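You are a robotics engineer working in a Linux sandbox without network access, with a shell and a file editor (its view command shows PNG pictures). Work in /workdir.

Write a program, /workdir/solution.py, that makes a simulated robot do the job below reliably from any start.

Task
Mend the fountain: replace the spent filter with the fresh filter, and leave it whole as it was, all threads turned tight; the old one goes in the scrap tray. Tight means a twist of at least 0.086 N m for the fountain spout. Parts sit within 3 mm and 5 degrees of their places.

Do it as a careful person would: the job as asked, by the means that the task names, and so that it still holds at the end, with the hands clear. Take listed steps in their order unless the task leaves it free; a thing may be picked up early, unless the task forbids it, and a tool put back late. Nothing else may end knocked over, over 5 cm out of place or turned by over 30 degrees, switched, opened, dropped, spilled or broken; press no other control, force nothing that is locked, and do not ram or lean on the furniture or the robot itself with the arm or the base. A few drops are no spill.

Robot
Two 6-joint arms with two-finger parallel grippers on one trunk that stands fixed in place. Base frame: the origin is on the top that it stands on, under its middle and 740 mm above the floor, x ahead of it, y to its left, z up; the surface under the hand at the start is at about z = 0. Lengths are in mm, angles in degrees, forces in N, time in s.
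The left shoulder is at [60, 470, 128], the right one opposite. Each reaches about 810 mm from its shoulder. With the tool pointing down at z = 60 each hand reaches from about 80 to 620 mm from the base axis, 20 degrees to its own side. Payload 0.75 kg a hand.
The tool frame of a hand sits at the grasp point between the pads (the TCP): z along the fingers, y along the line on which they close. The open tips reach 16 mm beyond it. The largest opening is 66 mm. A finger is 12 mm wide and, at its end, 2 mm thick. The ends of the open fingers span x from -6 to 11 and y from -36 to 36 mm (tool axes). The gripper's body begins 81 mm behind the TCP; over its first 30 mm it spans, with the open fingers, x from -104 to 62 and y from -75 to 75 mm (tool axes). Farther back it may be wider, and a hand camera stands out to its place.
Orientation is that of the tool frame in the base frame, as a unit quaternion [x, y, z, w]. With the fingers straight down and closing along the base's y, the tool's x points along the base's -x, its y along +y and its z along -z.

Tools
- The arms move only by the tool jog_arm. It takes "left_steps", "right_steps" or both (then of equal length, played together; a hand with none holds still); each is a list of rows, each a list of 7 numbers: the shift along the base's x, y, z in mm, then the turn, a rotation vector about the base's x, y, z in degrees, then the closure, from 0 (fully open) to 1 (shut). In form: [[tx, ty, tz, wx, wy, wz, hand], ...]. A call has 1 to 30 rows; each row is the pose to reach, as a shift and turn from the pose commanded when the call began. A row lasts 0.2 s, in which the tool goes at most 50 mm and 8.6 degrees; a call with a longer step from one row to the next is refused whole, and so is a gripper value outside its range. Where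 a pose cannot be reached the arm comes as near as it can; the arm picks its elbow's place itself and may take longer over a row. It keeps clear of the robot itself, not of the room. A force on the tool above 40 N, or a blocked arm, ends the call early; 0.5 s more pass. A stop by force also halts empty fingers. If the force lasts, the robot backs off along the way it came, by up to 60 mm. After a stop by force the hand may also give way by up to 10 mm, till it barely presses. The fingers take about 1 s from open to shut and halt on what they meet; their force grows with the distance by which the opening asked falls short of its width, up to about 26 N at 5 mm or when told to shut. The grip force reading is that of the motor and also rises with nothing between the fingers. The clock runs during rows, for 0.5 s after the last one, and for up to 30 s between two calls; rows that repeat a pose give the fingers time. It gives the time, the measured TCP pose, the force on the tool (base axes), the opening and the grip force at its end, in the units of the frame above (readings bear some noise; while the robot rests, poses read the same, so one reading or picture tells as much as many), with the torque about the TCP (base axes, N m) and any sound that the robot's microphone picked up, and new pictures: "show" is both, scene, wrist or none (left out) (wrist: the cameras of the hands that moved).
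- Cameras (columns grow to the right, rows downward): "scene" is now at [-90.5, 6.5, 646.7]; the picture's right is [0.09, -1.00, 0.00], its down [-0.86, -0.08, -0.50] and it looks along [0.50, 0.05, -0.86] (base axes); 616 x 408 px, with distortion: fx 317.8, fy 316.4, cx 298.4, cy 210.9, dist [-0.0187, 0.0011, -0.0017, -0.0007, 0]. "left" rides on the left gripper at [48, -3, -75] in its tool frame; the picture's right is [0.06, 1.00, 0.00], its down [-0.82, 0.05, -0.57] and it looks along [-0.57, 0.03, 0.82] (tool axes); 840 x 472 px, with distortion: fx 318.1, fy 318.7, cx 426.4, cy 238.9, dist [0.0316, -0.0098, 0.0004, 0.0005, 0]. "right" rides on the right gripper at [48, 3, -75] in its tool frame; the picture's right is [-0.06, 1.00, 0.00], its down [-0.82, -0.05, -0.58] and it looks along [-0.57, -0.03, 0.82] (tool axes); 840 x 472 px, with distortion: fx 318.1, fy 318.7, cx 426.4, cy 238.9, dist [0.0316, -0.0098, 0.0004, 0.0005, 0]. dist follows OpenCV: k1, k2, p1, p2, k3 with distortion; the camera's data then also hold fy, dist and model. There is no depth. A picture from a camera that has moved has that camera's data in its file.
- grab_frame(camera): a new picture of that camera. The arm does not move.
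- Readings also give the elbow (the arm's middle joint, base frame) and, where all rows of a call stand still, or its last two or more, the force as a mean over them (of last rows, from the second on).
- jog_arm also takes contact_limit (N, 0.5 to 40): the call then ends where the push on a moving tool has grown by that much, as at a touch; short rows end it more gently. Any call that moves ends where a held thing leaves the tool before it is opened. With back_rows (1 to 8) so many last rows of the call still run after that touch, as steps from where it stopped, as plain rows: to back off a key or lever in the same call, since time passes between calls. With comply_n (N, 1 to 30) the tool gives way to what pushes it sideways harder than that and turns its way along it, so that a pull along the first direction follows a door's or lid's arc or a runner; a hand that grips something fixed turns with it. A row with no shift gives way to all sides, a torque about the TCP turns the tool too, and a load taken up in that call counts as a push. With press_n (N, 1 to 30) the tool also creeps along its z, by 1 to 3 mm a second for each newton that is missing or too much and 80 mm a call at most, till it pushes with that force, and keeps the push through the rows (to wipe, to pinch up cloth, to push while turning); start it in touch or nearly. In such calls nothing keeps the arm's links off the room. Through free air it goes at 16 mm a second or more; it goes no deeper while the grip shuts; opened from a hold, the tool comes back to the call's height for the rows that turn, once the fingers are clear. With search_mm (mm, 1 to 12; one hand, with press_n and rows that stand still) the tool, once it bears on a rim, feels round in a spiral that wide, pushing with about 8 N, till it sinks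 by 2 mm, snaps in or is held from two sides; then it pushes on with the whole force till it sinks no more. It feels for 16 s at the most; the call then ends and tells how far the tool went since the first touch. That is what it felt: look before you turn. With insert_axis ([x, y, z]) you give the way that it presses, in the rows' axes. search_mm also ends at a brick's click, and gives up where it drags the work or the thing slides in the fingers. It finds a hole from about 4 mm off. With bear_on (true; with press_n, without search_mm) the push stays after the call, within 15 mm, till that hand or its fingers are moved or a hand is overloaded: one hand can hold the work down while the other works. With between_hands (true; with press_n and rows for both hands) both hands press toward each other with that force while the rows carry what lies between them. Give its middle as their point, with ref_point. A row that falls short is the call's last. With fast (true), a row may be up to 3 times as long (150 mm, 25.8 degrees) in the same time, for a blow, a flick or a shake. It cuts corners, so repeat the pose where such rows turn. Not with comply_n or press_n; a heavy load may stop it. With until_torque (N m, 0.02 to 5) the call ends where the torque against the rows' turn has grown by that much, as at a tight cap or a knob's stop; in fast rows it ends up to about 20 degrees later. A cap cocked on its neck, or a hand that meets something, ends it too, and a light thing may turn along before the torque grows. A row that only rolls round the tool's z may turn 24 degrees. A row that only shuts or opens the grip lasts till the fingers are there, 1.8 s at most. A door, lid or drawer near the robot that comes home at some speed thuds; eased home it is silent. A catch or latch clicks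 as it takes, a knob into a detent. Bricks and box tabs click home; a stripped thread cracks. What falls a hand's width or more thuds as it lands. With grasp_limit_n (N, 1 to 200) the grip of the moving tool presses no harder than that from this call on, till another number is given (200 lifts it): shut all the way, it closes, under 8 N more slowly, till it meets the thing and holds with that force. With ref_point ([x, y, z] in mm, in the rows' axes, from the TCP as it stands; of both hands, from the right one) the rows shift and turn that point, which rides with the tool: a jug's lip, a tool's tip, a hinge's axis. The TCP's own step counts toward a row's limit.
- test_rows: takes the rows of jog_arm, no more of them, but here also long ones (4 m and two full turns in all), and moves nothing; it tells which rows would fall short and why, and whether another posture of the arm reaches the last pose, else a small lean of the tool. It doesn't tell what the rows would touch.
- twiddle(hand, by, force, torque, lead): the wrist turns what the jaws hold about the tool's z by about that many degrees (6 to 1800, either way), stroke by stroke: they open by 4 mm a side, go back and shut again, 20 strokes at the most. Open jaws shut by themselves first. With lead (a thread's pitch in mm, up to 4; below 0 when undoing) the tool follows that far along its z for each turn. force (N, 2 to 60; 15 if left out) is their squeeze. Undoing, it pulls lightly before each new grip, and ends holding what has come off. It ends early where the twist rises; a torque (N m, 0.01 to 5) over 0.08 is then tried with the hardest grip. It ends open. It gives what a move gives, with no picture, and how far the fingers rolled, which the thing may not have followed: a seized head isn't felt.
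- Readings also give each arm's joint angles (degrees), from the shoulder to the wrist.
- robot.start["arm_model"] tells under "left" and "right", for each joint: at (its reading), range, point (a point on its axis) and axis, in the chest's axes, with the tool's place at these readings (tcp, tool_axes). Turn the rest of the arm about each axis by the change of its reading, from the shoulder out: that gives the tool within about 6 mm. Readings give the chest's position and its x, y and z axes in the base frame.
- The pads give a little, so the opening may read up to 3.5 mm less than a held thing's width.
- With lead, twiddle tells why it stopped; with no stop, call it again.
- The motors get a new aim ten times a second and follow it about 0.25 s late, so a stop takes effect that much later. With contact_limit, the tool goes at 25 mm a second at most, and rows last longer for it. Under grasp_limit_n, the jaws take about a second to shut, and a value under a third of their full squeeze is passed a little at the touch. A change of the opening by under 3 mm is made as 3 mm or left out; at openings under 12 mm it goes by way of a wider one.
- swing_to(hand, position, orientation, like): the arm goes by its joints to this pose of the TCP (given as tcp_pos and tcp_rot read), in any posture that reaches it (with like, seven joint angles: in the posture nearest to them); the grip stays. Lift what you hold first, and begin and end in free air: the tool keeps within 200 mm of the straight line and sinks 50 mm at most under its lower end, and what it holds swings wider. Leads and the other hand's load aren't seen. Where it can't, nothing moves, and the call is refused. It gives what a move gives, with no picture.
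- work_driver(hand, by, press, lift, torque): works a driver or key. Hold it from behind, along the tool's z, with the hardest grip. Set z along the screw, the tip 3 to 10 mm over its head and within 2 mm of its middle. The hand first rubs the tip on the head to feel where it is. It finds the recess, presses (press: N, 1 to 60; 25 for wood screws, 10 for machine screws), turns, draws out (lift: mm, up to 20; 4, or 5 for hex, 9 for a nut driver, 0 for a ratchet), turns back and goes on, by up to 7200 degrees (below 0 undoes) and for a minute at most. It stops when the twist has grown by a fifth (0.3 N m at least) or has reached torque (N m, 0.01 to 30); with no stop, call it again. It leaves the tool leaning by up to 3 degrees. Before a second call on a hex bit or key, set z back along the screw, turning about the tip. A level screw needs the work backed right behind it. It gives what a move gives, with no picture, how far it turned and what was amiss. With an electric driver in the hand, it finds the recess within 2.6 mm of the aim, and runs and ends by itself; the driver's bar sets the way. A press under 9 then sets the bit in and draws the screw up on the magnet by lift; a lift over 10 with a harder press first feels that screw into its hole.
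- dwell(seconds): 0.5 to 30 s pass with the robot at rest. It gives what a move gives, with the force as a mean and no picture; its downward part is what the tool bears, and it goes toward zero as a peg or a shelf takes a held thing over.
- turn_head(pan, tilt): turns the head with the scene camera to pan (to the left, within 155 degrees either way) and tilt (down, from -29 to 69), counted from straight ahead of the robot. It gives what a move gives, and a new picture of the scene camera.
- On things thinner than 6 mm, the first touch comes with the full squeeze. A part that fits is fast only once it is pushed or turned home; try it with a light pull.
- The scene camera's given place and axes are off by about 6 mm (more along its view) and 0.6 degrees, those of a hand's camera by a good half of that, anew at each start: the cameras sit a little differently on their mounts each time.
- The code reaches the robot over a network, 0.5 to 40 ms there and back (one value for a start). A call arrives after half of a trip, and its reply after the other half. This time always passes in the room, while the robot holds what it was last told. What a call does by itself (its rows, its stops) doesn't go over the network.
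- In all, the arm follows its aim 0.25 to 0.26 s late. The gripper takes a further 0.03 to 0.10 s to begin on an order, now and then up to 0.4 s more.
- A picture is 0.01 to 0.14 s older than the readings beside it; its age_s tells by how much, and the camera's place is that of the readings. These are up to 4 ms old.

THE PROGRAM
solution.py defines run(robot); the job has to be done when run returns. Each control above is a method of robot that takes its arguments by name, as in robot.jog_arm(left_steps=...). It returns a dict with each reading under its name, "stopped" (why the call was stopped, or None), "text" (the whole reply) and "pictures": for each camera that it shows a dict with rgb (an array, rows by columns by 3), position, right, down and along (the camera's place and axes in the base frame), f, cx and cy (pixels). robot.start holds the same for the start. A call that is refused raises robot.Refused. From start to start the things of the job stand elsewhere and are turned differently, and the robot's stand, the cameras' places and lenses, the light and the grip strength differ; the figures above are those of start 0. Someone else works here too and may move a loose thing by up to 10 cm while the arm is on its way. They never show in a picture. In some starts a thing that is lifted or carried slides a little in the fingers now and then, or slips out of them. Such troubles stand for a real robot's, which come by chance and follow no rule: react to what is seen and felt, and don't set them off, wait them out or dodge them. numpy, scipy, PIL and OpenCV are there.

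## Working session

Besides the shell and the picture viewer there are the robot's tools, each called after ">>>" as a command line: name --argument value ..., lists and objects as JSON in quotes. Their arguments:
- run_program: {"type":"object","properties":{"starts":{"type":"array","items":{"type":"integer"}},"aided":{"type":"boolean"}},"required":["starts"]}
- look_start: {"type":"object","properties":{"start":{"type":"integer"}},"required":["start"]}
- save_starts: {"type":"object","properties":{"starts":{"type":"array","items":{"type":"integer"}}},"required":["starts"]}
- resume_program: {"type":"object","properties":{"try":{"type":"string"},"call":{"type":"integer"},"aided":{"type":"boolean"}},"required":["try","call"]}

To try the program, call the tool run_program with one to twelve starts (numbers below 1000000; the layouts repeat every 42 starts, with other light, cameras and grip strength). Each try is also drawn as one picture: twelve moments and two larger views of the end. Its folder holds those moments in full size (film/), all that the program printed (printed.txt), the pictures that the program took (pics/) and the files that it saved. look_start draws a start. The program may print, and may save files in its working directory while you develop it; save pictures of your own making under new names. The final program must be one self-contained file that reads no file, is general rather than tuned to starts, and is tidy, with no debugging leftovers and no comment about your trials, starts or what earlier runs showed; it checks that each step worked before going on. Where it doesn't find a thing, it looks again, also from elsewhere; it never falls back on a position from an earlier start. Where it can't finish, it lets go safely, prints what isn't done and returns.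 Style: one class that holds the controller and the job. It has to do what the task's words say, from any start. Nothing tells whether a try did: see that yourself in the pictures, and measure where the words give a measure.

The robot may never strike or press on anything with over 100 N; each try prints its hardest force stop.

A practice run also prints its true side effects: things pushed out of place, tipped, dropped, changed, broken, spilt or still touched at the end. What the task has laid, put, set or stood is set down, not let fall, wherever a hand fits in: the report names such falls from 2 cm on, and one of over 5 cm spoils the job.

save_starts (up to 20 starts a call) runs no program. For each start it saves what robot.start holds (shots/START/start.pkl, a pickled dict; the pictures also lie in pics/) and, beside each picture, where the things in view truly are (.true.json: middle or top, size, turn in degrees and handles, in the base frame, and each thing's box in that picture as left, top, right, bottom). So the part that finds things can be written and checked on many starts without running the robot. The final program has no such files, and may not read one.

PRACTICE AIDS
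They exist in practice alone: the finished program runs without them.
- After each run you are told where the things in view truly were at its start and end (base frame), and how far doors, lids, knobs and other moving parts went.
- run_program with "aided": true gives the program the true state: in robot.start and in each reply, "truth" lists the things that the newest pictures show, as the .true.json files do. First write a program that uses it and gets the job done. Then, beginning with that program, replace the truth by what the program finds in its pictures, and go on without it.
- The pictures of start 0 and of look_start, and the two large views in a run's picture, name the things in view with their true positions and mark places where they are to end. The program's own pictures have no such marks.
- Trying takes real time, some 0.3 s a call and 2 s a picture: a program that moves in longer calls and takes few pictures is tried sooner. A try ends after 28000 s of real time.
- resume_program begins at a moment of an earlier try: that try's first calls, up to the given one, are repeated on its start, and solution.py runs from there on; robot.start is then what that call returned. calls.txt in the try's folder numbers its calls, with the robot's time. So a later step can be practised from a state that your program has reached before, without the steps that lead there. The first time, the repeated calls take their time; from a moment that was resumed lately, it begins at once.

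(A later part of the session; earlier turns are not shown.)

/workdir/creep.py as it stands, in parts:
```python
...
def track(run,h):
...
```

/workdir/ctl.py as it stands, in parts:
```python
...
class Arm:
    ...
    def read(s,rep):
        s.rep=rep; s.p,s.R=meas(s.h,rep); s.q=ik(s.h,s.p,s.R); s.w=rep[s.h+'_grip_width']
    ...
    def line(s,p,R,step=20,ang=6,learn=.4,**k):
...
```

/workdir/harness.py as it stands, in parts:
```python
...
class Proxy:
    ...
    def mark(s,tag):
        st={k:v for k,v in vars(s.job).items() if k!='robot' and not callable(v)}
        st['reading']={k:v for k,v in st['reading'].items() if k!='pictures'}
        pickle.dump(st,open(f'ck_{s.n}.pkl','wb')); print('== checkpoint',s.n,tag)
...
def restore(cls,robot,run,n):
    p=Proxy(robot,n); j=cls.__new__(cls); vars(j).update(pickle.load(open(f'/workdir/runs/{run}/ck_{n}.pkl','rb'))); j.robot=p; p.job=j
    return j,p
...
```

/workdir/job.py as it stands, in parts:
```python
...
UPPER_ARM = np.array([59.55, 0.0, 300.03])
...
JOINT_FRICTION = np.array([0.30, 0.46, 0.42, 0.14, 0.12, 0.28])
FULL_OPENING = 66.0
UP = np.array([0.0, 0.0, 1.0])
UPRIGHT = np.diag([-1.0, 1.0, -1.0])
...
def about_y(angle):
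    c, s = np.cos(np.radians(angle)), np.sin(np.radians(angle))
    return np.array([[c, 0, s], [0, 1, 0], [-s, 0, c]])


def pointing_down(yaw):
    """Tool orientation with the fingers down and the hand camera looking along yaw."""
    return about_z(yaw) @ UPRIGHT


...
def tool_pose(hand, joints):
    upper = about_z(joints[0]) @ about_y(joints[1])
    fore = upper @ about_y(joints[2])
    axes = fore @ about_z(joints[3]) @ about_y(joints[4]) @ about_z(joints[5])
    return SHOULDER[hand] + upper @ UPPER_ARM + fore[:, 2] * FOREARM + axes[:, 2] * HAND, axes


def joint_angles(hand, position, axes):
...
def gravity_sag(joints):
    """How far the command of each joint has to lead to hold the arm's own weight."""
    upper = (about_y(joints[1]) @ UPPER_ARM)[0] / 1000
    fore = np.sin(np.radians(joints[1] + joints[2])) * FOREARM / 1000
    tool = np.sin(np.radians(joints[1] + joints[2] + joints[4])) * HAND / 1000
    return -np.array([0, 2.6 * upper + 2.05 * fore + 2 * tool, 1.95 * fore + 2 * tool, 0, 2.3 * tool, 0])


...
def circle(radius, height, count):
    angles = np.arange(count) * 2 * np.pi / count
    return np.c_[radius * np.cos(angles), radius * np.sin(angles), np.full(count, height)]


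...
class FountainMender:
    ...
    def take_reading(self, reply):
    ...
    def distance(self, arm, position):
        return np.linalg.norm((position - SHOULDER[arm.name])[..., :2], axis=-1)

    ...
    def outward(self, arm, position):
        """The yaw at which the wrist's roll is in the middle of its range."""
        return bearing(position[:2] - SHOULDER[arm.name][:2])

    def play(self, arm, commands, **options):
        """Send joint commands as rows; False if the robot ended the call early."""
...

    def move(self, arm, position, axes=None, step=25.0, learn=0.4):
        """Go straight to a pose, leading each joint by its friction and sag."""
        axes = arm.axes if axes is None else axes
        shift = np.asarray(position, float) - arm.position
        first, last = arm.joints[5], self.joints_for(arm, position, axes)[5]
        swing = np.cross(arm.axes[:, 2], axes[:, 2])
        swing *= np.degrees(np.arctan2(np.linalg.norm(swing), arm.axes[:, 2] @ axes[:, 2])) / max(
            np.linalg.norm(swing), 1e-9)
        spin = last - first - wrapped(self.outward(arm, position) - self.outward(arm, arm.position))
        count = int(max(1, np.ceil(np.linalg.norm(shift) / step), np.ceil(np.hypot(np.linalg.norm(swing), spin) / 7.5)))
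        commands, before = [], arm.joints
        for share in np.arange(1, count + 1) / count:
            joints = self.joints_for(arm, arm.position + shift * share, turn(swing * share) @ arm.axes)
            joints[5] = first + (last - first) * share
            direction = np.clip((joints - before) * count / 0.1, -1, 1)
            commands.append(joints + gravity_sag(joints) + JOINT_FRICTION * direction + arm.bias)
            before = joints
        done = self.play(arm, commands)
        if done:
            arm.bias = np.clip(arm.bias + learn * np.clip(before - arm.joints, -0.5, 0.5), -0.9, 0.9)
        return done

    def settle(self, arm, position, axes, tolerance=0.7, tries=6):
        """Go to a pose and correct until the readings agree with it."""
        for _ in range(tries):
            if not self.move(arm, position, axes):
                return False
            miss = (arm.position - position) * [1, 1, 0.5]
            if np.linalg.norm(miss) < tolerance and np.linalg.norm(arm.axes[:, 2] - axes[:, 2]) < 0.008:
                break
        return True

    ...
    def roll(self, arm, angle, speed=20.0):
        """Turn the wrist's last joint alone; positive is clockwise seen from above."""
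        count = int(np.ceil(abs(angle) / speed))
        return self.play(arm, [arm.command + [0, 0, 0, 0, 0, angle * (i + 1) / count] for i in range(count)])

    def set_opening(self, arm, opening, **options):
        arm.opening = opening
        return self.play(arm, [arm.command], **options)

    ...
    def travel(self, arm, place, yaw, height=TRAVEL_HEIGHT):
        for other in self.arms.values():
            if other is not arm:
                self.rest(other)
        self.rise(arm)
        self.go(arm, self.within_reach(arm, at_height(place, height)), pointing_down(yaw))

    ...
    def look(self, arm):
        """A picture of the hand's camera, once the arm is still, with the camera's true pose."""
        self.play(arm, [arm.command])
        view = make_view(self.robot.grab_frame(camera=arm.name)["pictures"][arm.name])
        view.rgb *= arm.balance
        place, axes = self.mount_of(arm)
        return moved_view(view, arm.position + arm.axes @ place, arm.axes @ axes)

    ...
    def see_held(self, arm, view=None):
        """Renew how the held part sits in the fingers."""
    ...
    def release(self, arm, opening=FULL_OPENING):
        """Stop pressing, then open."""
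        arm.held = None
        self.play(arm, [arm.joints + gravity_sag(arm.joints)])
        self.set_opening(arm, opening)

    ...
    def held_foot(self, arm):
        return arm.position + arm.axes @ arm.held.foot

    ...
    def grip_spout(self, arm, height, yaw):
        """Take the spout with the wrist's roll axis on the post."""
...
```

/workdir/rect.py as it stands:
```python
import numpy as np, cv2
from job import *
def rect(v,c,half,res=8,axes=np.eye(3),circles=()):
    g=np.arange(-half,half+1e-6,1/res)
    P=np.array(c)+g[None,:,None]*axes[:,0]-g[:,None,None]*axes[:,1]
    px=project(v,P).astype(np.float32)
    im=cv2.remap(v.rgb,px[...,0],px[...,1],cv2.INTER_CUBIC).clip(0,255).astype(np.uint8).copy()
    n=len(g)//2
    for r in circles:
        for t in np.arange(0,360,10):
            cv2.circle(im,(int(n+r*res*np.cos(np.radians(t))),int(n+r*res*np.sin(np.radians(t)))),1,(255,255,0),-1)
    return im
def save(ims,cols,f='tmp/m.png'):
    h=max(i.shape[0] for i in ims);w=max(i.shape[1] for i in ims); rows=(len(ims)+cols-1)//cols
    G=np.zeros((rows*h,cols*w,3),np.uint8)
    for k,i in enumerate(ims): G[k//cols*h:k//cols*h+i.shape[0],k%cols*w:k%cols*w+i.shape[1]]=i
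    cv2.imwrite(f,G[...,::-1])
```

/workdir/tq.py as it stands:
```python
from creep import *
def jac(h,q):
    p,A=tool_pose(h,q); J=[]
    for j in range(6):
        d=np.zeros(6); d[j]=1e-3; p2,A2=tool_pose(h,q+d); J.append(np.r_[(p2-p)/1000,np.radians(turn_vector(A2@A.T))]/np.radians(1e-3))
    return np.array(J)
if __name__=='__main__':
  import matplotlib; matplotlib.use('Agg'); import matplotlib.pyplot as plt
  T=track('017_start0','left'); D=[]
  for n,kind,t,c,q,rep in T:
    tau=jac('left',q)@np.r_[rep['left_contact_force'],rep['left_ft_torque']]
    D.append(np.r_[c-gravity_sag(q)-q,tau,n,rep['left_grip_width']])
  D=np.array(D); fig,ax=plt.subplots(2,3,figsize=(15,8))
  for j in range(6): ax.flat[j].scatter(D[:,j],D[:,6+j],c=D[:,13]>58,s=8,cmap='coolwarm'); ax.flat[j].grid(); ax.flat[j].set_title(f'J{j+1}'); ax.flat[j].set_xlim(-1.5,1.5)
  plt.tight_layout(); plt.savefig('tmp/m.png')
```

View /workdir/tmp/m.png

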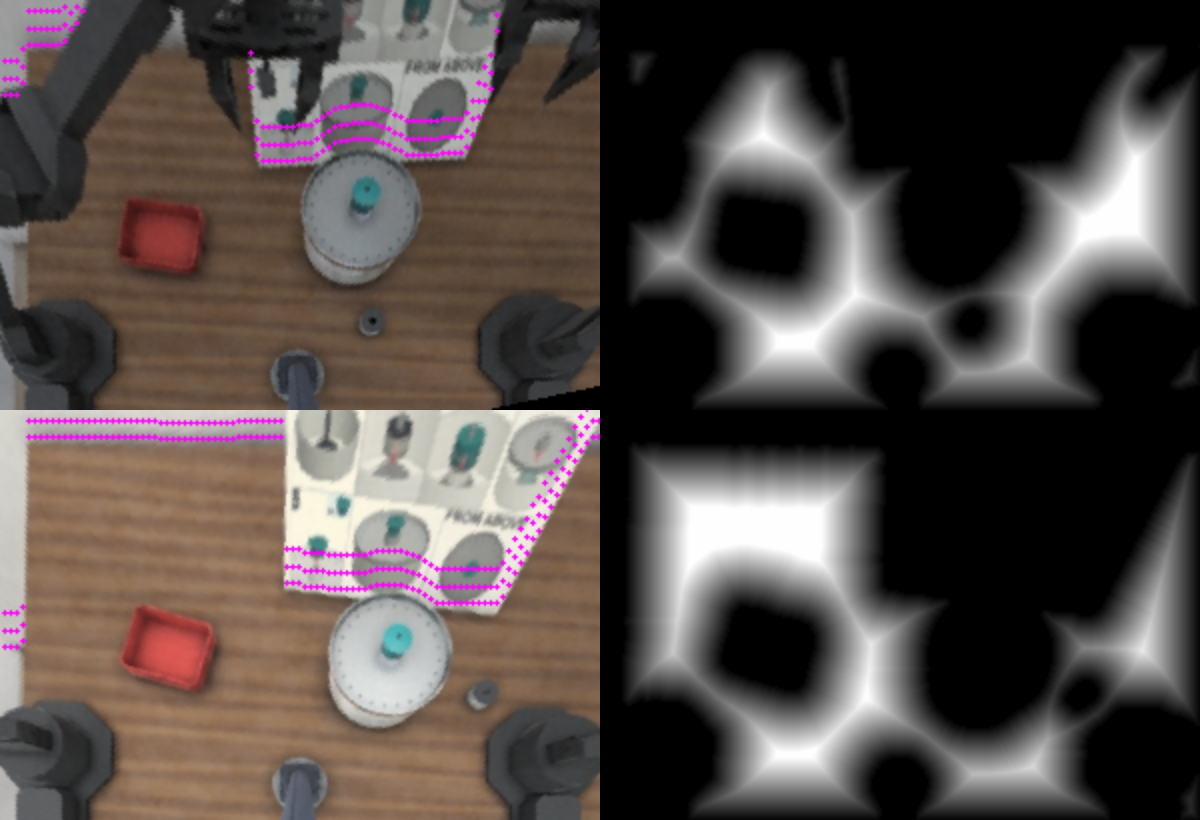

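```bash
cd /workdir && cat >> rect.py <<'EOF'
def plot(series,xl,yl,title='',w=480,h=360,line=False):
    im=np.full((h,w,3),255,np.uint8); X=lambda x:int((x-xl[0])/(xl[1]-xl[0])*w); Y=lambda y:int(h-(y-yl[0])/(yl[1]-yl[0])*h)
    for x in np.linspace(*xl,7): cv2.line(im,(X(x),0),(X(x),h),(220,220,220)); cv2.putText(im,f'{x:.3g}',(X(x)+2,h-4),0,0.4,(0,0,0))
    for y in np.linspace(*yl,7): cv2.line(im,(0,Y(y)),(w,Y(y)),(220,220,220)); cv2.putText(im,f'{y:.3g}',(2,Y(y)-2),0,0.4,(0,0,0))
    for (xs,ys),c in zip(series,[(220,0,0),(0,0,220),(0,150,0),(200,140,0),(150,0,150),(0,160,160)]*5):
        P=[(X(x),Y(y)) for x,y in zip(xs,ys) if np.isfinite(x+y)]
        for p in P: cv2.circle(im,p,2,c,-1)
        if line: cv2.polylines(im,[np.array(P)],False,c)
    cv2.putText(im,title,(60,16),0,0.55,(0,0,0)); return im
EOF
python - <<'EOF'
from tq import *
from rect import plot,save
T=track('017_start0','left'); D=[]
for n,kind,t,c,q,rep in T:
    tau=jac('left',q)@np.r_[rep['left_contact_force'],rep['left_ft_torque']]
    D.append(np.r_[c-gravity_sag(q)-q,tau,n,rep['left_grip_width']])
D=np.array(D); o=D[:,13]>58
save([plot([(D[o,j],D[o,6+j]),(D[~o,j],D[~o,6+j])],(-1.5,1.5),np.array([-1,1])*s,f'J{j+1}') for j,s in enumerate((1.5,6,3,.6,.6,.3))],3)
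EOF
```

```text
(no output)
```

View /workdir/tmp/m.png

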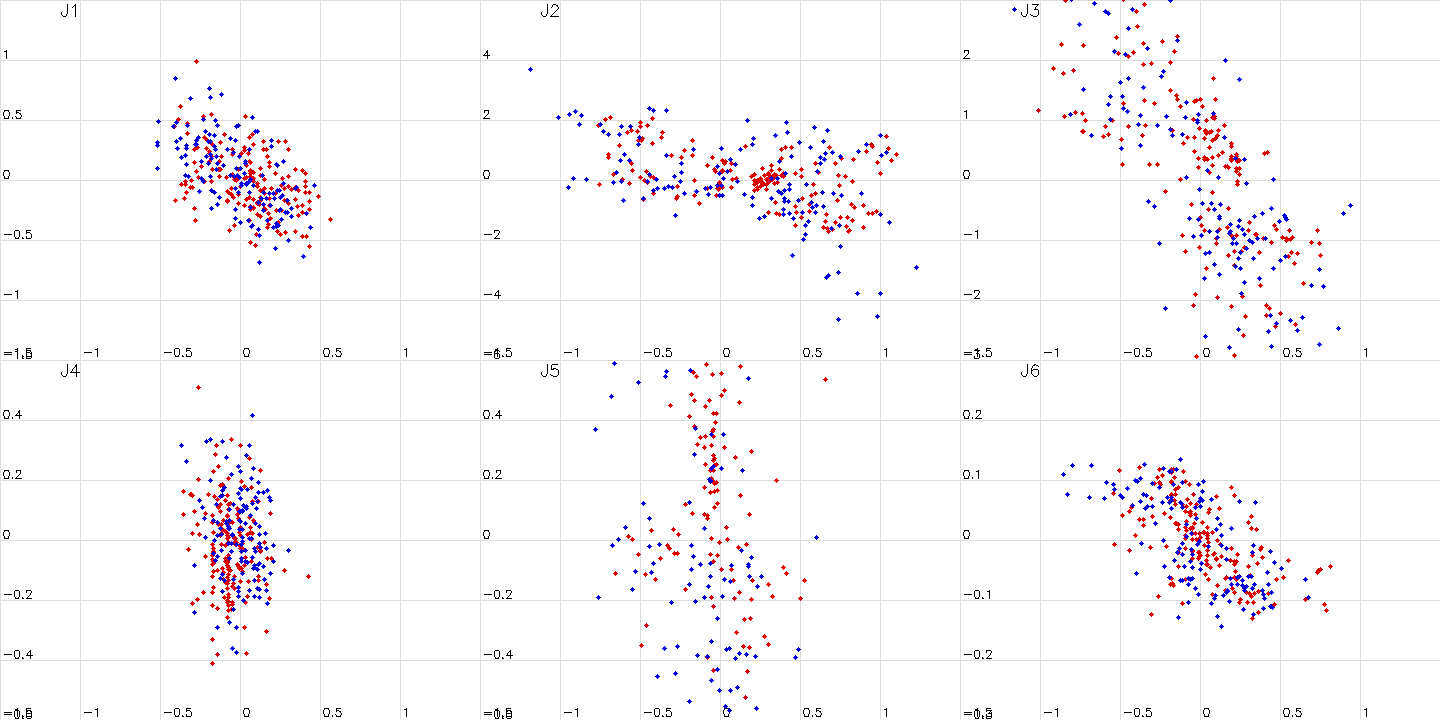

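```bash
cd /workdir && cp solution.py dev_full.py && cat > solution.py <<'EOF'
import sys; sys.path.insert(0,'/workdir')
from job import *
import harness, traceback
def run(robot):
    j,p=harness.restore(FountainMender,robot,'017_start0',61)
    try:
        a=j.arms['left']; j.travel(a,j.fountain,j.outward(a,j.fountain),200)
        def show(tag): print(tag.ljust(10),round(j.reading['clock'],1),(a.command-gravity_sag(a.joints)-a.joints),np.array(j.reading['left_tcp_pos']),j.reading['left_contact_force'])
        def step(d,n=1):
            P,A=tool_pose('left',a.command); j.play(a,[joint_angles('left',P+np.array(d)*(i+1)/n,A) for i in range(n)]); show(str(d))
        def still(n=1): j.play(a,[a.command]*n); show(f'still{n}')
        show('start')
        for _ in range(3): still()
        step([0,0,-20]); still(); still(); still(10); j.take_reading(p.dwell(seconds=3)); show('dwell'); j.set_opening(a,50); show('fing'); j.set_opening(a,66); show('fing')
        step([0,0,10]); still(); j.set_opening(a,50); show('fing'); still(); still(10)
        for _ in range(8): step([0,0,-1.5])
        still(); j.set_opening(a,66); show('fing')
        step([0,0,10],5); still(); still(10)
    except Exception: traceback.print_exc(file=sys.stdout)
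    finally: p.save()
EOF
```

```text
(no output)
```

>>> resume_program --try "runs/017_start0" --call 61

```text
start 0: the program ran to its end; ended at 122 s after 30 calls; force stops 0; side effects: none; picture: runs/018_start0/film.png
truly, at the start (base frame, mm): fountain basin middle [253.0, 26.0, 61.0], turned -81.0 degrees; fresh filter middle [285.0, -296.0, 15.0], turned -64.0 degrees; drinking dish middle [253.0, 26.0, 97.0], turned -81.0 degrees; fountain spout middle [253.0, 26.0, 128.0], turned -81.0 degrees; scrap top [271.0, 380.0, 4.0], turned -100.0 degrees; scrap tray middle [271.0, 380.0, 18.0], turned -100.0 degrees; leaflet middle [527.0, -119.0, 133.0], turned -90.0 degrees
truly, at the end (base frame, mm): fountain basin middle [253.0, 26.0, 61.0], turned -81.0 degrees; fresh filter middle [285.0, -296.0, 15.0], turned -64.0 degrees; drinking dish middle [253.0, 26.0, 97.0], turned -81.0 degrees; fountain spout middle [253.0, 26.0, 128.0], turned -81.0 degrees; scrap top [271.0, 380.0, 4.0], turned -100.0 degrees; leaflet middle [527.0, -119.0, 133.0], turned -90.0 degrees; scrap tray middle [271.0, 380.0, 18.0], turned -100.0 degrees
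 93.2 [-0.27  0.84 -0.75  0.06  0.27 -0.09] [250.1  16.8 199.3] [-3.8, 11.0, -4.0]
still1     94.0 [-0.26  0.82 -0.71  0.06  0.26 -0.09] [250.1  16.7 199.3] [-2.6, 10.1, -2.9]
[0, 0, -20] 94.7 [-0.31  0.54  0.53  0.09 -0.11 -0.24] [251.3  14.5 183.4] [0.5, -1.7, 3.1]
still1     95.4 [-0.31  0.49  0.43  0.09  0.04 -0.24] [251.4  14.3 182.5] [0.6, -1.4, 3.2]
still1     96.1 [-0.31  0.49  0.41  0.09  0.06 -0.23] [251.4  14.3 182.4] [0.7, -1.5, 2.6]
still10    98.6 [-0.26  0.37  0.54  0.06 -0.11 -0.19] [251.1  14.2 182. ] [0.4, -1.2, 2.8]
dwell      102.2 [-0.29  0.39  0.4   0.12 -0.08 -0.22] [251.   14.6 181.4] [0.9, -0.9, 1.7]
fing       103.1 [-0.25  0.38  0.23 -0.04  0.12 -0.16] [251.2  14.5 180.5] [1.6, -3.1, 3.3]
fing       104.0 [-0.26  0.38  0.2  -0.04  0.16 -0.17] [251.3  14.5 180.3] [2.1, -3.4, 2.7]
[0, 0, 10] 104.7 [-0.25  0.57 -0.88  0.02  0.52 -0.13] [250.2  16.4 186.3] [-2.3, 7.8, -4.0]
still1     105.4 [-0.28  0.48 -0.58  0.03  0.31 -0.17] [250.6  16.2 187.1] [-2.5, 8.0, -3.1]
fing       106.3 [-0.26  0.52 -0.52  0.02  0.21 -0.16] [250.4  16.3 187.7] [-3.0, 8.4, -3.7]
still1     107.1 [-0.23  0.57 -0.59 -0.04  0.33 -0.06] [250.4  16.2 187.8] [-2.8, 8.6, -3.7]
still10    109.6 [-0.22  0.5  -0.44 -0.04  0.24 -0.05] [250.4  15.9 188. ] [-2.5, 7.5, -2.9]
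[0, 0, -1.5] 110.3 [-0.22  0.52 -0.16 -0.01  0.11 -0.12] [250.4  15.5 188.1] [-0.8, 2.9, -0.6]
[0, 0, -1.5] 111.0 [-0.22  0.53  0.09  0.02  0.01 -0.14] [250.5  15.1 188. ] [-0.9, 4.6, -0.2]
[0, 0, -1.5] 111.7 [-0.25  0.4   0.43  0.06 -0.03 -0.17] [251.   14.2 187.2] [2.4, -3.2, 4.0]
[0, 0, -1.5] 112.4 [-0.21  0.4   0.32 -0.04  0.01 -0.06] [250.9  14.4 185.1] [1.4, -3.5, 3.4]
[0, 0, -1.5] 113.2 [-0.23  0.43  0.35  0.06  0.02 -0.09] [250.8  14.3 184. ] [2.0, -2.8, 2.4]
[0, 0, -1.5] 113.9 [-0.18  0.28  0.51 -0.04 -0.06 -0.03] [250.8  13.9 182.1] [2.1, -4.0, 2.8]
[0, 0, -1.5] 114.6 [-0.19  0.37  0.15 -0.04  0.2  -0.04] [250.8  14.3 179.5] [2.1, -4.5, 3.4]
[0, 0, -1.5] 115.3 [-0.19  0.34  0.1   0.02  0.2  -0.03] [250.5  14.4 177.4] [3.1, -4.9, 2.9]
still1     116.0 [-0.19  0.34  0.08  0.02  0.21 -0.03] [250.5  14.4 177.3] [2.3, -4.1, 3.0]
fing       116.9 [-0.2   0.29  0.13 -0.01  0.04  0.05] [250.5  14.8 177.2] [-1.3, 2.8, -1.3]
[0, 0, 10] 118.5 [-0.16  0.47 -0.58 -0.08  0.25  0.1 ] [249.9  16.2 185. ] [-3.1, 9.2, -4.3]
still1     119.2 [-0.16  0.47 -0.56 -0.08  0.23  0.1 ] [249.9  16.2 185.1] [-2.5, 8.2, -3.4]
still10    121.7 [-0.14  0.41 -0.4  -0.08  0.13  0.12] [249.8  15.9 185.4] [-2.6, 7.8, -3.0]
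```

```bash
cd /workdir && head -12 runs/018_start0/printed.txt
```

```text
start      91.8 [-0.29  1.04 -1.11  0.06  0.44 -0.11] [250.   17.6 199.1] [-3.8, 10.9, -3.5]
still1     92.5 [-0.27  0.87 -0.81  0.06  0.31 -0.1 ] [250.1  16.9 199.2] [-3.8, 10.1, -3.2]
still1     93.2 [-0.27  0.84 -0.75  0.06  0.27 -0.09] [250.1  16.8 199.3] [-3.8, 11.0, -4.0]
still1     94.0 [-0.26  0.82 -0.71  0.06  0.26 -0.09] [250.1  16.7 199.3] [-2.6, 10.1, -2.9]
[0, 0, -20] 94.7 [-0.31  0.54  0.53  0.09 -0.11 -0.24] [251.3  14.5 183.4] [0.5, -1.7, 3.1]
still1     95.4 [-0.31  0.49  0.43  0.09  0.04 -0.24] [251.4  14.3 182.5] [0.6, -1.4, 3.2]
still1     96.1 [-0.31  0.49  0.41  0.09  0.06 -0.23] [251.4  14.3 182.4] [0.7, -1.5, 2.6]
still10    98.6 [-0.26  0.37  0.54  0.06 -0.11 -0.19] [251.1  14.2 182. ] [0.4, -1.2, 2.8]
dwell      102.2 [-0.29  0.39  0.4   0.12 -0.08 -0.22] [251.   14.6 181.4] [0.9, -0.9, 1.7]
fing       103.1 [-0.25  0.38  0.23 -0.04  0.12 -0.16] [251.2  14.5 180.5] [1.6, -3.1, 3.3]
fing       104.0 [-0.26  0.38  0.2  -0.04  0.16 -0.17] [251.3  14.5 180.3] [2.1, -3.4, 2.7]
[0, 0, 10] 104.7 [-0.25  0.57 -0.88  0.02  0.52 -0.13] [250.2  16.4 186.3] [-2.3, 7.8, -4.0]
```

```bash
cd /workdir
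python - <<'EOF'
s=open('job.py').read()
s=s.replace('''        """Go straight to a pose, leading each joint by its friction and sag."""''','''        """Go straight to a pose, leading each joint by its friction and sag, then let the friction hold it."""''')
s=s.replace('''        done = self.play(arm, commands)
        if done:''','''        done = self.play(arm, commands + [commands[-1]] * 2 + [before + gravity_sag(before) + arm.bias])
        if done:''')
s=s.replace('''        """A picture of the hand's camera, once the arm is still, with the camera's true pose."""
        self.play(arm, [arm.command])
''','''        """A picture of the hand's camera with the camera's true pose."""
''')
open('job.py','w').write(s)
EOF
cat > solution.py <<'EOF'
import sys; sys.path.insert(0,'/workdir')
from job import *
import harness, traceback
def run(robot):
    j,p=harness.restore(FountainMender,robot,'017_start0',61)
    try:
        a=j.arms['left']; j.travel(a,j.fountain,j.outward(a,j.fountain),200)
        rng=np.random.default_rng(1)
        for learn in (0.4,0.0,0.7):
          a.bias[:]=0
          for k in range(7):
            T=j.fountain+np.r_[rng.uniform(-15,15,2),185+20*(k%2)]; A=pointing_down(j.outward(a,T)); o=[]
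            for i in range(4):
                j.move(a,T,A,learn=learn); e=a.position-T; o.append((round(np.hypot(*e[:2]),1),round(e[2],1)))
            P=a.position; j.take_reading(p.dwell(seconds=2)); j.set_opening(a,66 if k%2 else 45)
            print(learn,np.array(o).ravel(),'drift',a.position-P)
    except Exception: traceback.print_exc(file=sys.stdout)
    finally: p.save()
EOF
```

```text
(no output)
```

>>> resume_program --try "runs/017_start0" --call 61

```text
start 0: the program ran to its end; ended at 280 s after 128 calls; force stops 0; side effects: none; picture: runs/019_start0/film.png
truly, at the start (base frame, mm): fountain basin middle [253.0, 26.0, 61.0], turned -81.0 degrees; fresh filter middle [285.0, -296.0, 15.0], turned -64.0 degrees; drinking dish middle [253.0, 26.0, 97.0], turned -81.0 degrees; fountain spout middle [253.0, 26.0, 128.0], turned -81.0 degrees; scrap top [271.0, 380.0, 4.0], turned -100.0 degrees; scrap tray middle [271.0, 380.0, 18.0], turned -100.0 degrees; leaflet middle [527.0, -119.0, 133.0], turned -90.0 degrees
truly, at the end (base frame, mm): fountain basin middle [253.0, 26.0, 61.0], turned -81.0 degrees; fresh filter middle [285.0, -296.0, 15.0], turned -64.0 degrees; drinking dish middle [253.0, 26.0, 97.0], turned -81.0 degrees; fountain spout middle [253.0, 26.0, 128.0], turned -81.0 degrees; scrap top [271.0, 380.0, 4.0], turned -100.0 degrees; leaflet middle [527.0, -119.0, 133.0], turned -90.0 degrees; scrap tray middle [271.0, 380.0, 18.0], turned -100.0 degrees
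0.4 [ 0.7 -3.6  0.4 -1.1  0.4  1.8  0.2  0.6] drift [-0.   0.1  0.3]
0.4 [ 0.9 -0.7  0.7 -0.4  0.6  0.8  1.3  0.6] drift [-0.11  0.4  -0.  ]
0.4 [2.3 2.7 0.4 2.8 1.5 1.3 1.  1. ] drift [ 0.2  -0.4   0.09]
0.4 [ 2.4  1.9  1.1  0.4  1.9 -1.   0.2 -1.3] drift [-0.1  0.1 -0. ]
0.4 [ 1.8 -1.5  0.7  0.3  0.5  0.   0.5  0. ] drift [ 0.11 -0.49 -0.32]
0.4 [ 1.3 -5.8  0.7 -0.8  1.2 -0.6  0.7  0.8] drift [-0.1   0.3   0.11]
0.4 [ 1.  -2.4  0.3 -1.7  1.5  1.   0.4 -0.8] drift [-0.31  0.7   0.11]
0.0 [ 1.1  2.1  2.  -2.   0.4  2.1  0.4  0.6] drift [0.1 0.1 0.1]
0.0 [0.7 1.6 0.6 2.5 0.8 0.2 0.7 0.4] drift [-0.2  -0.3   0.31]
0.0 [ 2.2  1.9  0.5 -1.3  0.6  1.3  0.2 -1. ] drift [-0.22  1.19  0.13]
0.0 [0.8 3.1 1.2 1.2 1.1 2.6 1.3 2.8] drift [0.  0.  0.2]
0.0 [ 0.6 -1.3  1.  -1.2  0.7 -1.2  0.7 -2.1] drift [0.19 0.7  0.89]
0.0 [1.7 2.8 1.4 2.8 0.4 2.6 0.7 1.5] drift [-0.1  0.   0.3]
0.0 [0.6 2.1 1.5 2.9 1.4 2.7 0.6 1.6] drift [-0.   0.1  0.4]
0.7 [ 2.4 -1.7  1.3 -1.4  1.3 -0.1  0.7  0.7] drift [ 0.  -0.1  0.4]
0.7 [ 1.   5.6  0.8 -0.9  0.9  1.9  0.3 -1.8] drift [ 0.  -0.1  0.1]
0.7 [ 0.5 -3.6  2.1 -0.6  0.9 -1.4  0.9  2.8] drift [0.1  0.1  0.28]
0.7 [ 0.8 -2.5  1.5 -0.3  1.1  2.   1.6  0.2] drift [ 1.02 -1.69 -0.37]
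0.7 [ 1.2  2.2  1.2 -0.1  0.4  0.   0.3  0. ] drift [ 0.01 -0.29 -0.02]
0.7 [ 1.7  1.6  0.8  0.6  1.4  1.   0.7 -3.6] drift [-0.51  0.9   0.03]
0.7 [ 1.5 -3.7  1.4 -0.3  0.4 -0.3  1.6  1.8] drift [ 0.63 -1.68 -0.28]
```

```bash
cd /workdir && python - <<'EOF'
s=open('job.py').read()
s=s.replace("step=25.0, learn=0.4):","step=25.0, learn=0.3):").replace("tolerance=0.7, tries=6):","tolerance=0.7, tries=10):").replace("* [1, 1, 0.5]","* [1, 1, 0.3]")
open('job.py','w').write(s)
EOF
cat > solution.py <<'EOF'
import sys; sys.path.insert(0,'/workdir')
from job import *
import harness, traceback
def run(robot):
    j,p=harness.restore(FountainMender,robot,'017_start0',385)
    try:
        a=j.arms['left']; yaw=j.outward(a,j.fountain)+120
        for k in range(4):
            j.roll(a,240,15); j.see_held(a); print('after',j.held_foot(a),a.twist,a.position); p.T('spout','basin')
            j.release(a,60); j.roll(a,-240)
            print('h',j.grip_spout(a,118-1.33*(k+1),yaw),a.width,a.position)
        p.mark('4 strokes')
    except Exception: traceback.print_exc(file=sys.stdout)
    finally: p.save()
EOF
```

```text
(no output)
```

>>> resume_program --try "runs/017_start0" --call 385 --aided true

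```text
start 0: the program ran to its end; ended at 489 s after 50 calls; force stops 0; side effects: fn spout is still touched; picture: runs/020_start0/film.png
truly, at the start (base frame, mm): fountain basin middle [253.0, 26.0, 61.0], turned -81.0 degrees; fresh filter middle [285.0, -296.0, 15.0], turned -64.0 degrees; drinking dish middle [253.0, 26.0, 97.0], turned -81.0 degrees; fountain spout middle [253.0, 26.0, 128.0], turned -81.0 degrees; scrap top [271.0, 380.0, 4.0], turned -100.0 degrees; scrap tray middle [271.0, 380.0, 18.0], turned -100.0 degrees; leaflet middle [527.0, -119.0, 133.0], turned -90.0 degrees
truly, at the end (base frame, mm): fountain basin middle [255.0, 34.0, 61.0], turned -80.0 degrees; drinking dish middle [256.0, 34.0, 97.0], turned -81.0 degrees; fountain spout middle [255.0, 34.0, 129.0], turned 155.0 degrees; spent filter middle [273.0, 379.0, 19.0], turned -21.0 degrees; scrap top [271.0, 380.0, 4.0], turned -100.0 degrees; leaflet middle [527.0, -119.0, 133.0], turned -90.0 degrees; scrap tray middle [271.0, 380.0, 18.0], turned -100.0 degrees
after [247.37  27.18 117.26] -0.09325412766841946 [246.23  27.1  143.04]
     T fountain basin [256.0, 31.0, 61.0] yaw -77.0 tilt 0 [0.0, 123.0]
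     T fountain spout [256.0, 31.0, 133.0] yaw 154.0 tilt 0 [117.0, 149.0]
h 117.44921664579876 43.5 [246.91  27.07 145.96]
after [247.38  27.47 115.85] -0.1427185854469248 [246.91  27.18 144.56]
     T fountain basin [256.0, 31.0, 61.0] yaw -78.0 tilt 0 [0.0, 123.0]
     T fountain spout [256.0, 31.0, 132.0] yaw -86.0 tilt 0 [115.0, 148.0]
h 116.20598362106158 43.7 [246.62  27.38 144.34]
after [247.17  28.24 114.99] -0.04572891318427108 [246.62  27.98 143.33]
     T fountain basin [256.0, 32.0, 62.0] yaw -79.0 tilt 0 [0.0, 123.0]
     T fountain spout [256.0, 32.0, 130.0] yaw 35.0 tilt 0 [114.0, 147.0]
h 114.54366347555676 43.5 [247.4   29.15 141.85]
after [246.28  29.85 113.52] -0.07836114998168245 [245.21  29.56 140.78]
     T fountain basin [255.0, 34.0, 62.0] yaw -80.0 tilt 0 [0.0, 124.0]
     T fountain spout [255.0, 33.0, 129.0] yaw 155.0 tilt 0 [113.0, 145.0]
h 113.39095987282822 43.5 [246.4   30.95 141.7 ]
== checkpoint 435 4 strokes
```

```bash
cd /workdir && python - <<'EOF'
s=open('job.py').read()
s=s.replace('''    def set_opening(self''','''    def press(self, arm, force):
        """Bear down on what the hand holds with about this force (N) beyond the joints' friction."""
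        wrist = self.distance(arm, arm.position)
        levers = np.array([0, wrist, wrist - (about_y(arm.joints[1]) @ UPPER_ARM)[0], 0, 0, 0]) / 1000
        lead = (levers > 0) * JOINT_FRICTION + force * levers / JOINT_STIFFNESS
        return self.play(arm, [arm.joints + gravity_sag(arm.joints) + lead])

    def set_opening(self''')
s=s.replace("FULL_OPENING = 66.0\n","JOINT_STIFFNESS = np.radians([43, 265, 227, 10, 37, 10])\nFULL_OPENING = 66.0\n")
open('job.py','w').write(s)
EOF
cat > solution.py <<'EOF'
import sys; sys.path.insert(0,'/workdir')
from job import *
import harness, traceback
def run(robot):
    j,p=harness.restore(FountainMender,robot,'020_start0',435)
    try:
        a=j.arms['left']; j.press(a,5)
        def show(tag,pic=True):
            if pic: j.look(a)
            T=p.truth; print(tag,'J6 %.1f lead %.2f tw %.3f'%(a.joints[5],a.command[5]-a.joints[5],a.twist),a.position,j.reading['left_contact_force'],a.width,*((T['fountain spout']['yaw'],T['fountain basin']['yaw'],T['fountain basin']['centre'],T['fountain spout']['foot_top_z'][0]) if pic else ()))
        show('pressed')
        for k in range(4): j.roll(a,50,15); show(k,k==3)
        for k in range(24): j.roll(a,3,3); show(k,k%3==2)
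    except Exception: traceback.print_exc(file=sys.stdout)
    finally: p.save()
EOF
```

```text
(no output)
```

>>> resume_program --try "runs/020_start0" --call 435 --aided true

```text
start 0: the program ran to its end; ended at 521 s after 39 calls; force stops 0; side effects: fn spout is still touched; picture: runs/021_start0/film.png
truly, at the start (base frame, mm): fountain basin middle [253.0, 26.0, 61.0], turned -81.0 degrees; fresh filter middle [285.0, -296.0, 15.0], turned -64.0 degrees; drinking dish middle [253.0, 26.0, 97.0], turned -81.0 degrees; fountain spout middle [253.0, 26.0, 128.0], turned -81.0 degrees; scrap top [271.0, 380.0, 4.0], turned -100.0 degrees; scrap tray middle [271.0, 380.0, 18.0], turned -100.0 degrees; leaflet middle [527.0, -119.0, 133.0], turned -90.0 degrees
truly, at the end (base frame, mm): fountain basin middle [244.0, 42.0, 67.0], turned -89.0 degrees; drinking dish middle [244.0, 45.0, 102.0], turned -89.0 degrees; fountain spout middle [243.0, 49.0, 133.0], turned 10.0 degrees; spent filter middle [273.0, 379.0, 19.0], turned -21.0 degrees; scrap top [271.0, 380.0, 4.0], turned -100.0 degrees; leaflet middle [527.0, -119.0, 133.0], turned -90.0 degrees; scrap tray middle [271.0, 380.0, 18.0], turned -100.0 degrees
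.0 [255.0, 34.0, 61.0] 113.0
0 J6 -69.2 lead 0.34 tw -0.115 [246.61  30.54 141.18] [1.9, -4.4, 9.0] 43.5
1 J6 -19.2 lead 0.41 tw -0.099 [246.42  29.95 140.98] [-0.3, 1.0, 4.2] 43.5
2 J6 29.8 lead 1.42 tw -0.542 [246.1   31.64 139.01] [1.6, -3.9, 7.3] 43.0
3 J6 80.6 lead 0.59 tw -0.216 [251.05  34.19 135.69] [1.7, -1.2, 4.2] 42.0 18.0 -81.0 [255.0, 34.0, 61.0] 112.0
0 J6 83.1 lead 1.05 tw -0.577 [251.15  34.38 135.6 ] [-0.1, 5.0, -1.1] 41.8
1 J6 85.8 lead 1.42 tw -0.575 [252.24  34.26 135.41] [1.7, -0.2, 2.4] 41.7
2 J6 89.1 lead 1.06 tw -0.479 [252.94  34.28 135.27] [-0.3, 4.4, 0.4] 41.7 17.0 -82.0 [254.0, 34.0, 61.0] 112.0
3 J6 92.1 lead 1.11 tw -0.491 [253.65  34.19 135.35] [4.7, -3.8, 5.0] 41.5
4 J6 95.3 lead 0.84 tw -0.507 [253.24  33.75 135.33] [4.0, -5.9, 5.6] 41.0
5 J6 98.1 lead 1.08 tw -0.515 [253.44  33.56 135.3 ] [1.2, 1.3, -0.4] 40.6 15.0 -84.0 [252.0, 34.0, 61.0] 112.0
6 J6 100.8 lead 1.38 tw -0.572 [253.46  33.27 135.18] [3.2, -2.2, -0.1] 40.5
7 J6 103.8 lead 1.35 tw -0.603 [253.76  32.97 135.08] [3.3, -3.5, 1.3] 40.1
8 J6 107.5 lead 0.69 tw -0.250 [254.07  32.18 135.35] [1.5, -0.6, 0.0] 39.4 13.0 -86.0 [250.0, 34.0, 61.0] 112.0
9 J6 110.3 lead 0.84 tw -0.149 [253.87  32.08 135.46] [-0.1, 1.6, -0.8] 38.8
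10 J6 112.9 lead 1.25 tw -0.419 [253.48  32.08 135.16] [2.6, -4.2, 1.6] 38.2
11 J6 116.7 lead 0.44 tw -0.325 [253.9   31.28 134.93] [4.3, -6.0, 1.5] 37.4 12.0 -87.0 [246.0, 35.0, 61.0] 112.0
12 J6 119.2 lead 0.94 tw -0.306 [253.59  31.19 136.13] [4.6, -7.7, 4.8] 36.6
13 J6 122.4 lead 0.82 tw -0.364 [253.6   30.69 136.54] [3.2, -5.7, 1.4] 35.7
14 J6 125.2 lead 0.99 tw -0.386 [254.01  30.21 136.99] [4.8, -9.4, 4.5] 34.9 10.0 -89.0 [244.0, 36.0, 63.0] 113.0
15 J6 128.7 lead 0.51 tw -0.273 [254.81  29.99 137.49] [5.1, -9.3, 4.6] 33.2
16 J6 131.4 lead 0.76 tw -0.307 [255.2   30.11 138.18] [7.4, -12.2, 7.0] 31.6
17 J6 134.4 lead 0.82 tw -0.289 [255.31  30.11 138.55] [4.9, -5.8, 2.9] 30.4 10.0 -89.0 [244.0, 38.0, 64.0] 114.0
18 J6 137.6 lead 0.58 tw -0.261 [255.71  29.72 139.53] [4.6, -5.9, 3.4] 28.2
19 J6 140.4 lead 0.77 tw -0.268 [255.81  29.73 140.01] [6.0, -8.8, 5.5] 26.5
20 J6 143.7 lead 0.45 tw -0.206 [255.82  29.43 140.68] [4.1, -4.1, 4.9] 24.8 10.0 -89.0 [244.0, 40.0, 66.0] 114.0
21 J6 146.8 lead 0.40 tw -0.115 [255.61  29.12 141.21] [7.3, -9.8, 6.5] 22.6
22 J6 150.0 lead 0.19 tw -0.228 [255.53  28.53 141.57] [5.3, -7.1, 5.8] 20.2
23 J6 152.6 lead 0.56 tw -0.150 [255.23  28.64 142.47] [6.6, -9.2, 6.9] 18.5 10.0 -89.0 [244.0, 42.0, 67.0] 115.0
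```

```bash
cd /workdir && head -9 runs/021_start0/printed.txt
```

```text
pressed J6 -118.9 lead 0.05 tw -0.034 [246.29  30.95 141.61] [2.6, -4.0, 9.2] 43.5 155.0 -80.0 [255.0, 34.0, 61.0] 113.0
0 J6 -69.2 lead 0.34 tw -0.115 [246.61  30.54 141.18] [1.9, -4.4, 9.0] 43.5
1 J6 -19.2 lead 0.41 tw -0.099 [246.42  29.95 140.98] [-0.3, 1.0, 4.2] 43.5
2 J6 29.8 lead 1.42 tw -0.542 [246.1   31.64 139.01] [1.6, -3.9, 7.3] 43.0
3 J6 80.6 lead 0.59 tw -0.216 [251.05  34.19 135.69] [1.7, -1.2, 4.2] 42.0 18.0 -81.0 [255.0, 34.0, 61.0] 112.0
0 J6 83.1 lead 1.05 tw -0.577 [251.15  34.38 135.6 ] [-0.1, 5.0, -1.1] 41.8
1 J6 85.8 lead 1.42 tw -0.575 [252.24  34.26 135.41] [1.7, -0.2, 2.4] 41.7
2 J6 89.1 lead 1.06 tw -0.479 [252.94  34.28 135.27] [-0.3, 4.4, 0.4] 41.7 17.0 -82.0 [254.0, 34.0, 61.0] 112.0
3 J6 92.1 lead 1.11 tw -0.491 [253.65  34.19 135.35] [4.7, -3.8, 5.0] 41.5
```

```bash
cd /workdir && ls && wc -l job.py
```

```text
__pycache__
ba1.py
cal1.py
cal2.py
creep.py
ctl.py
dev.py
dev_full.py
fing.py
fk.py
geo.py
harness.py
id1.py
job.py
kin.py
lay.py
mont.py
pics
rect.py
runs
shots
solution.py
start0
t_part.py
t_scene.py
t_spots.py
tmp
tq.py
vis.py
1067 job.py
```

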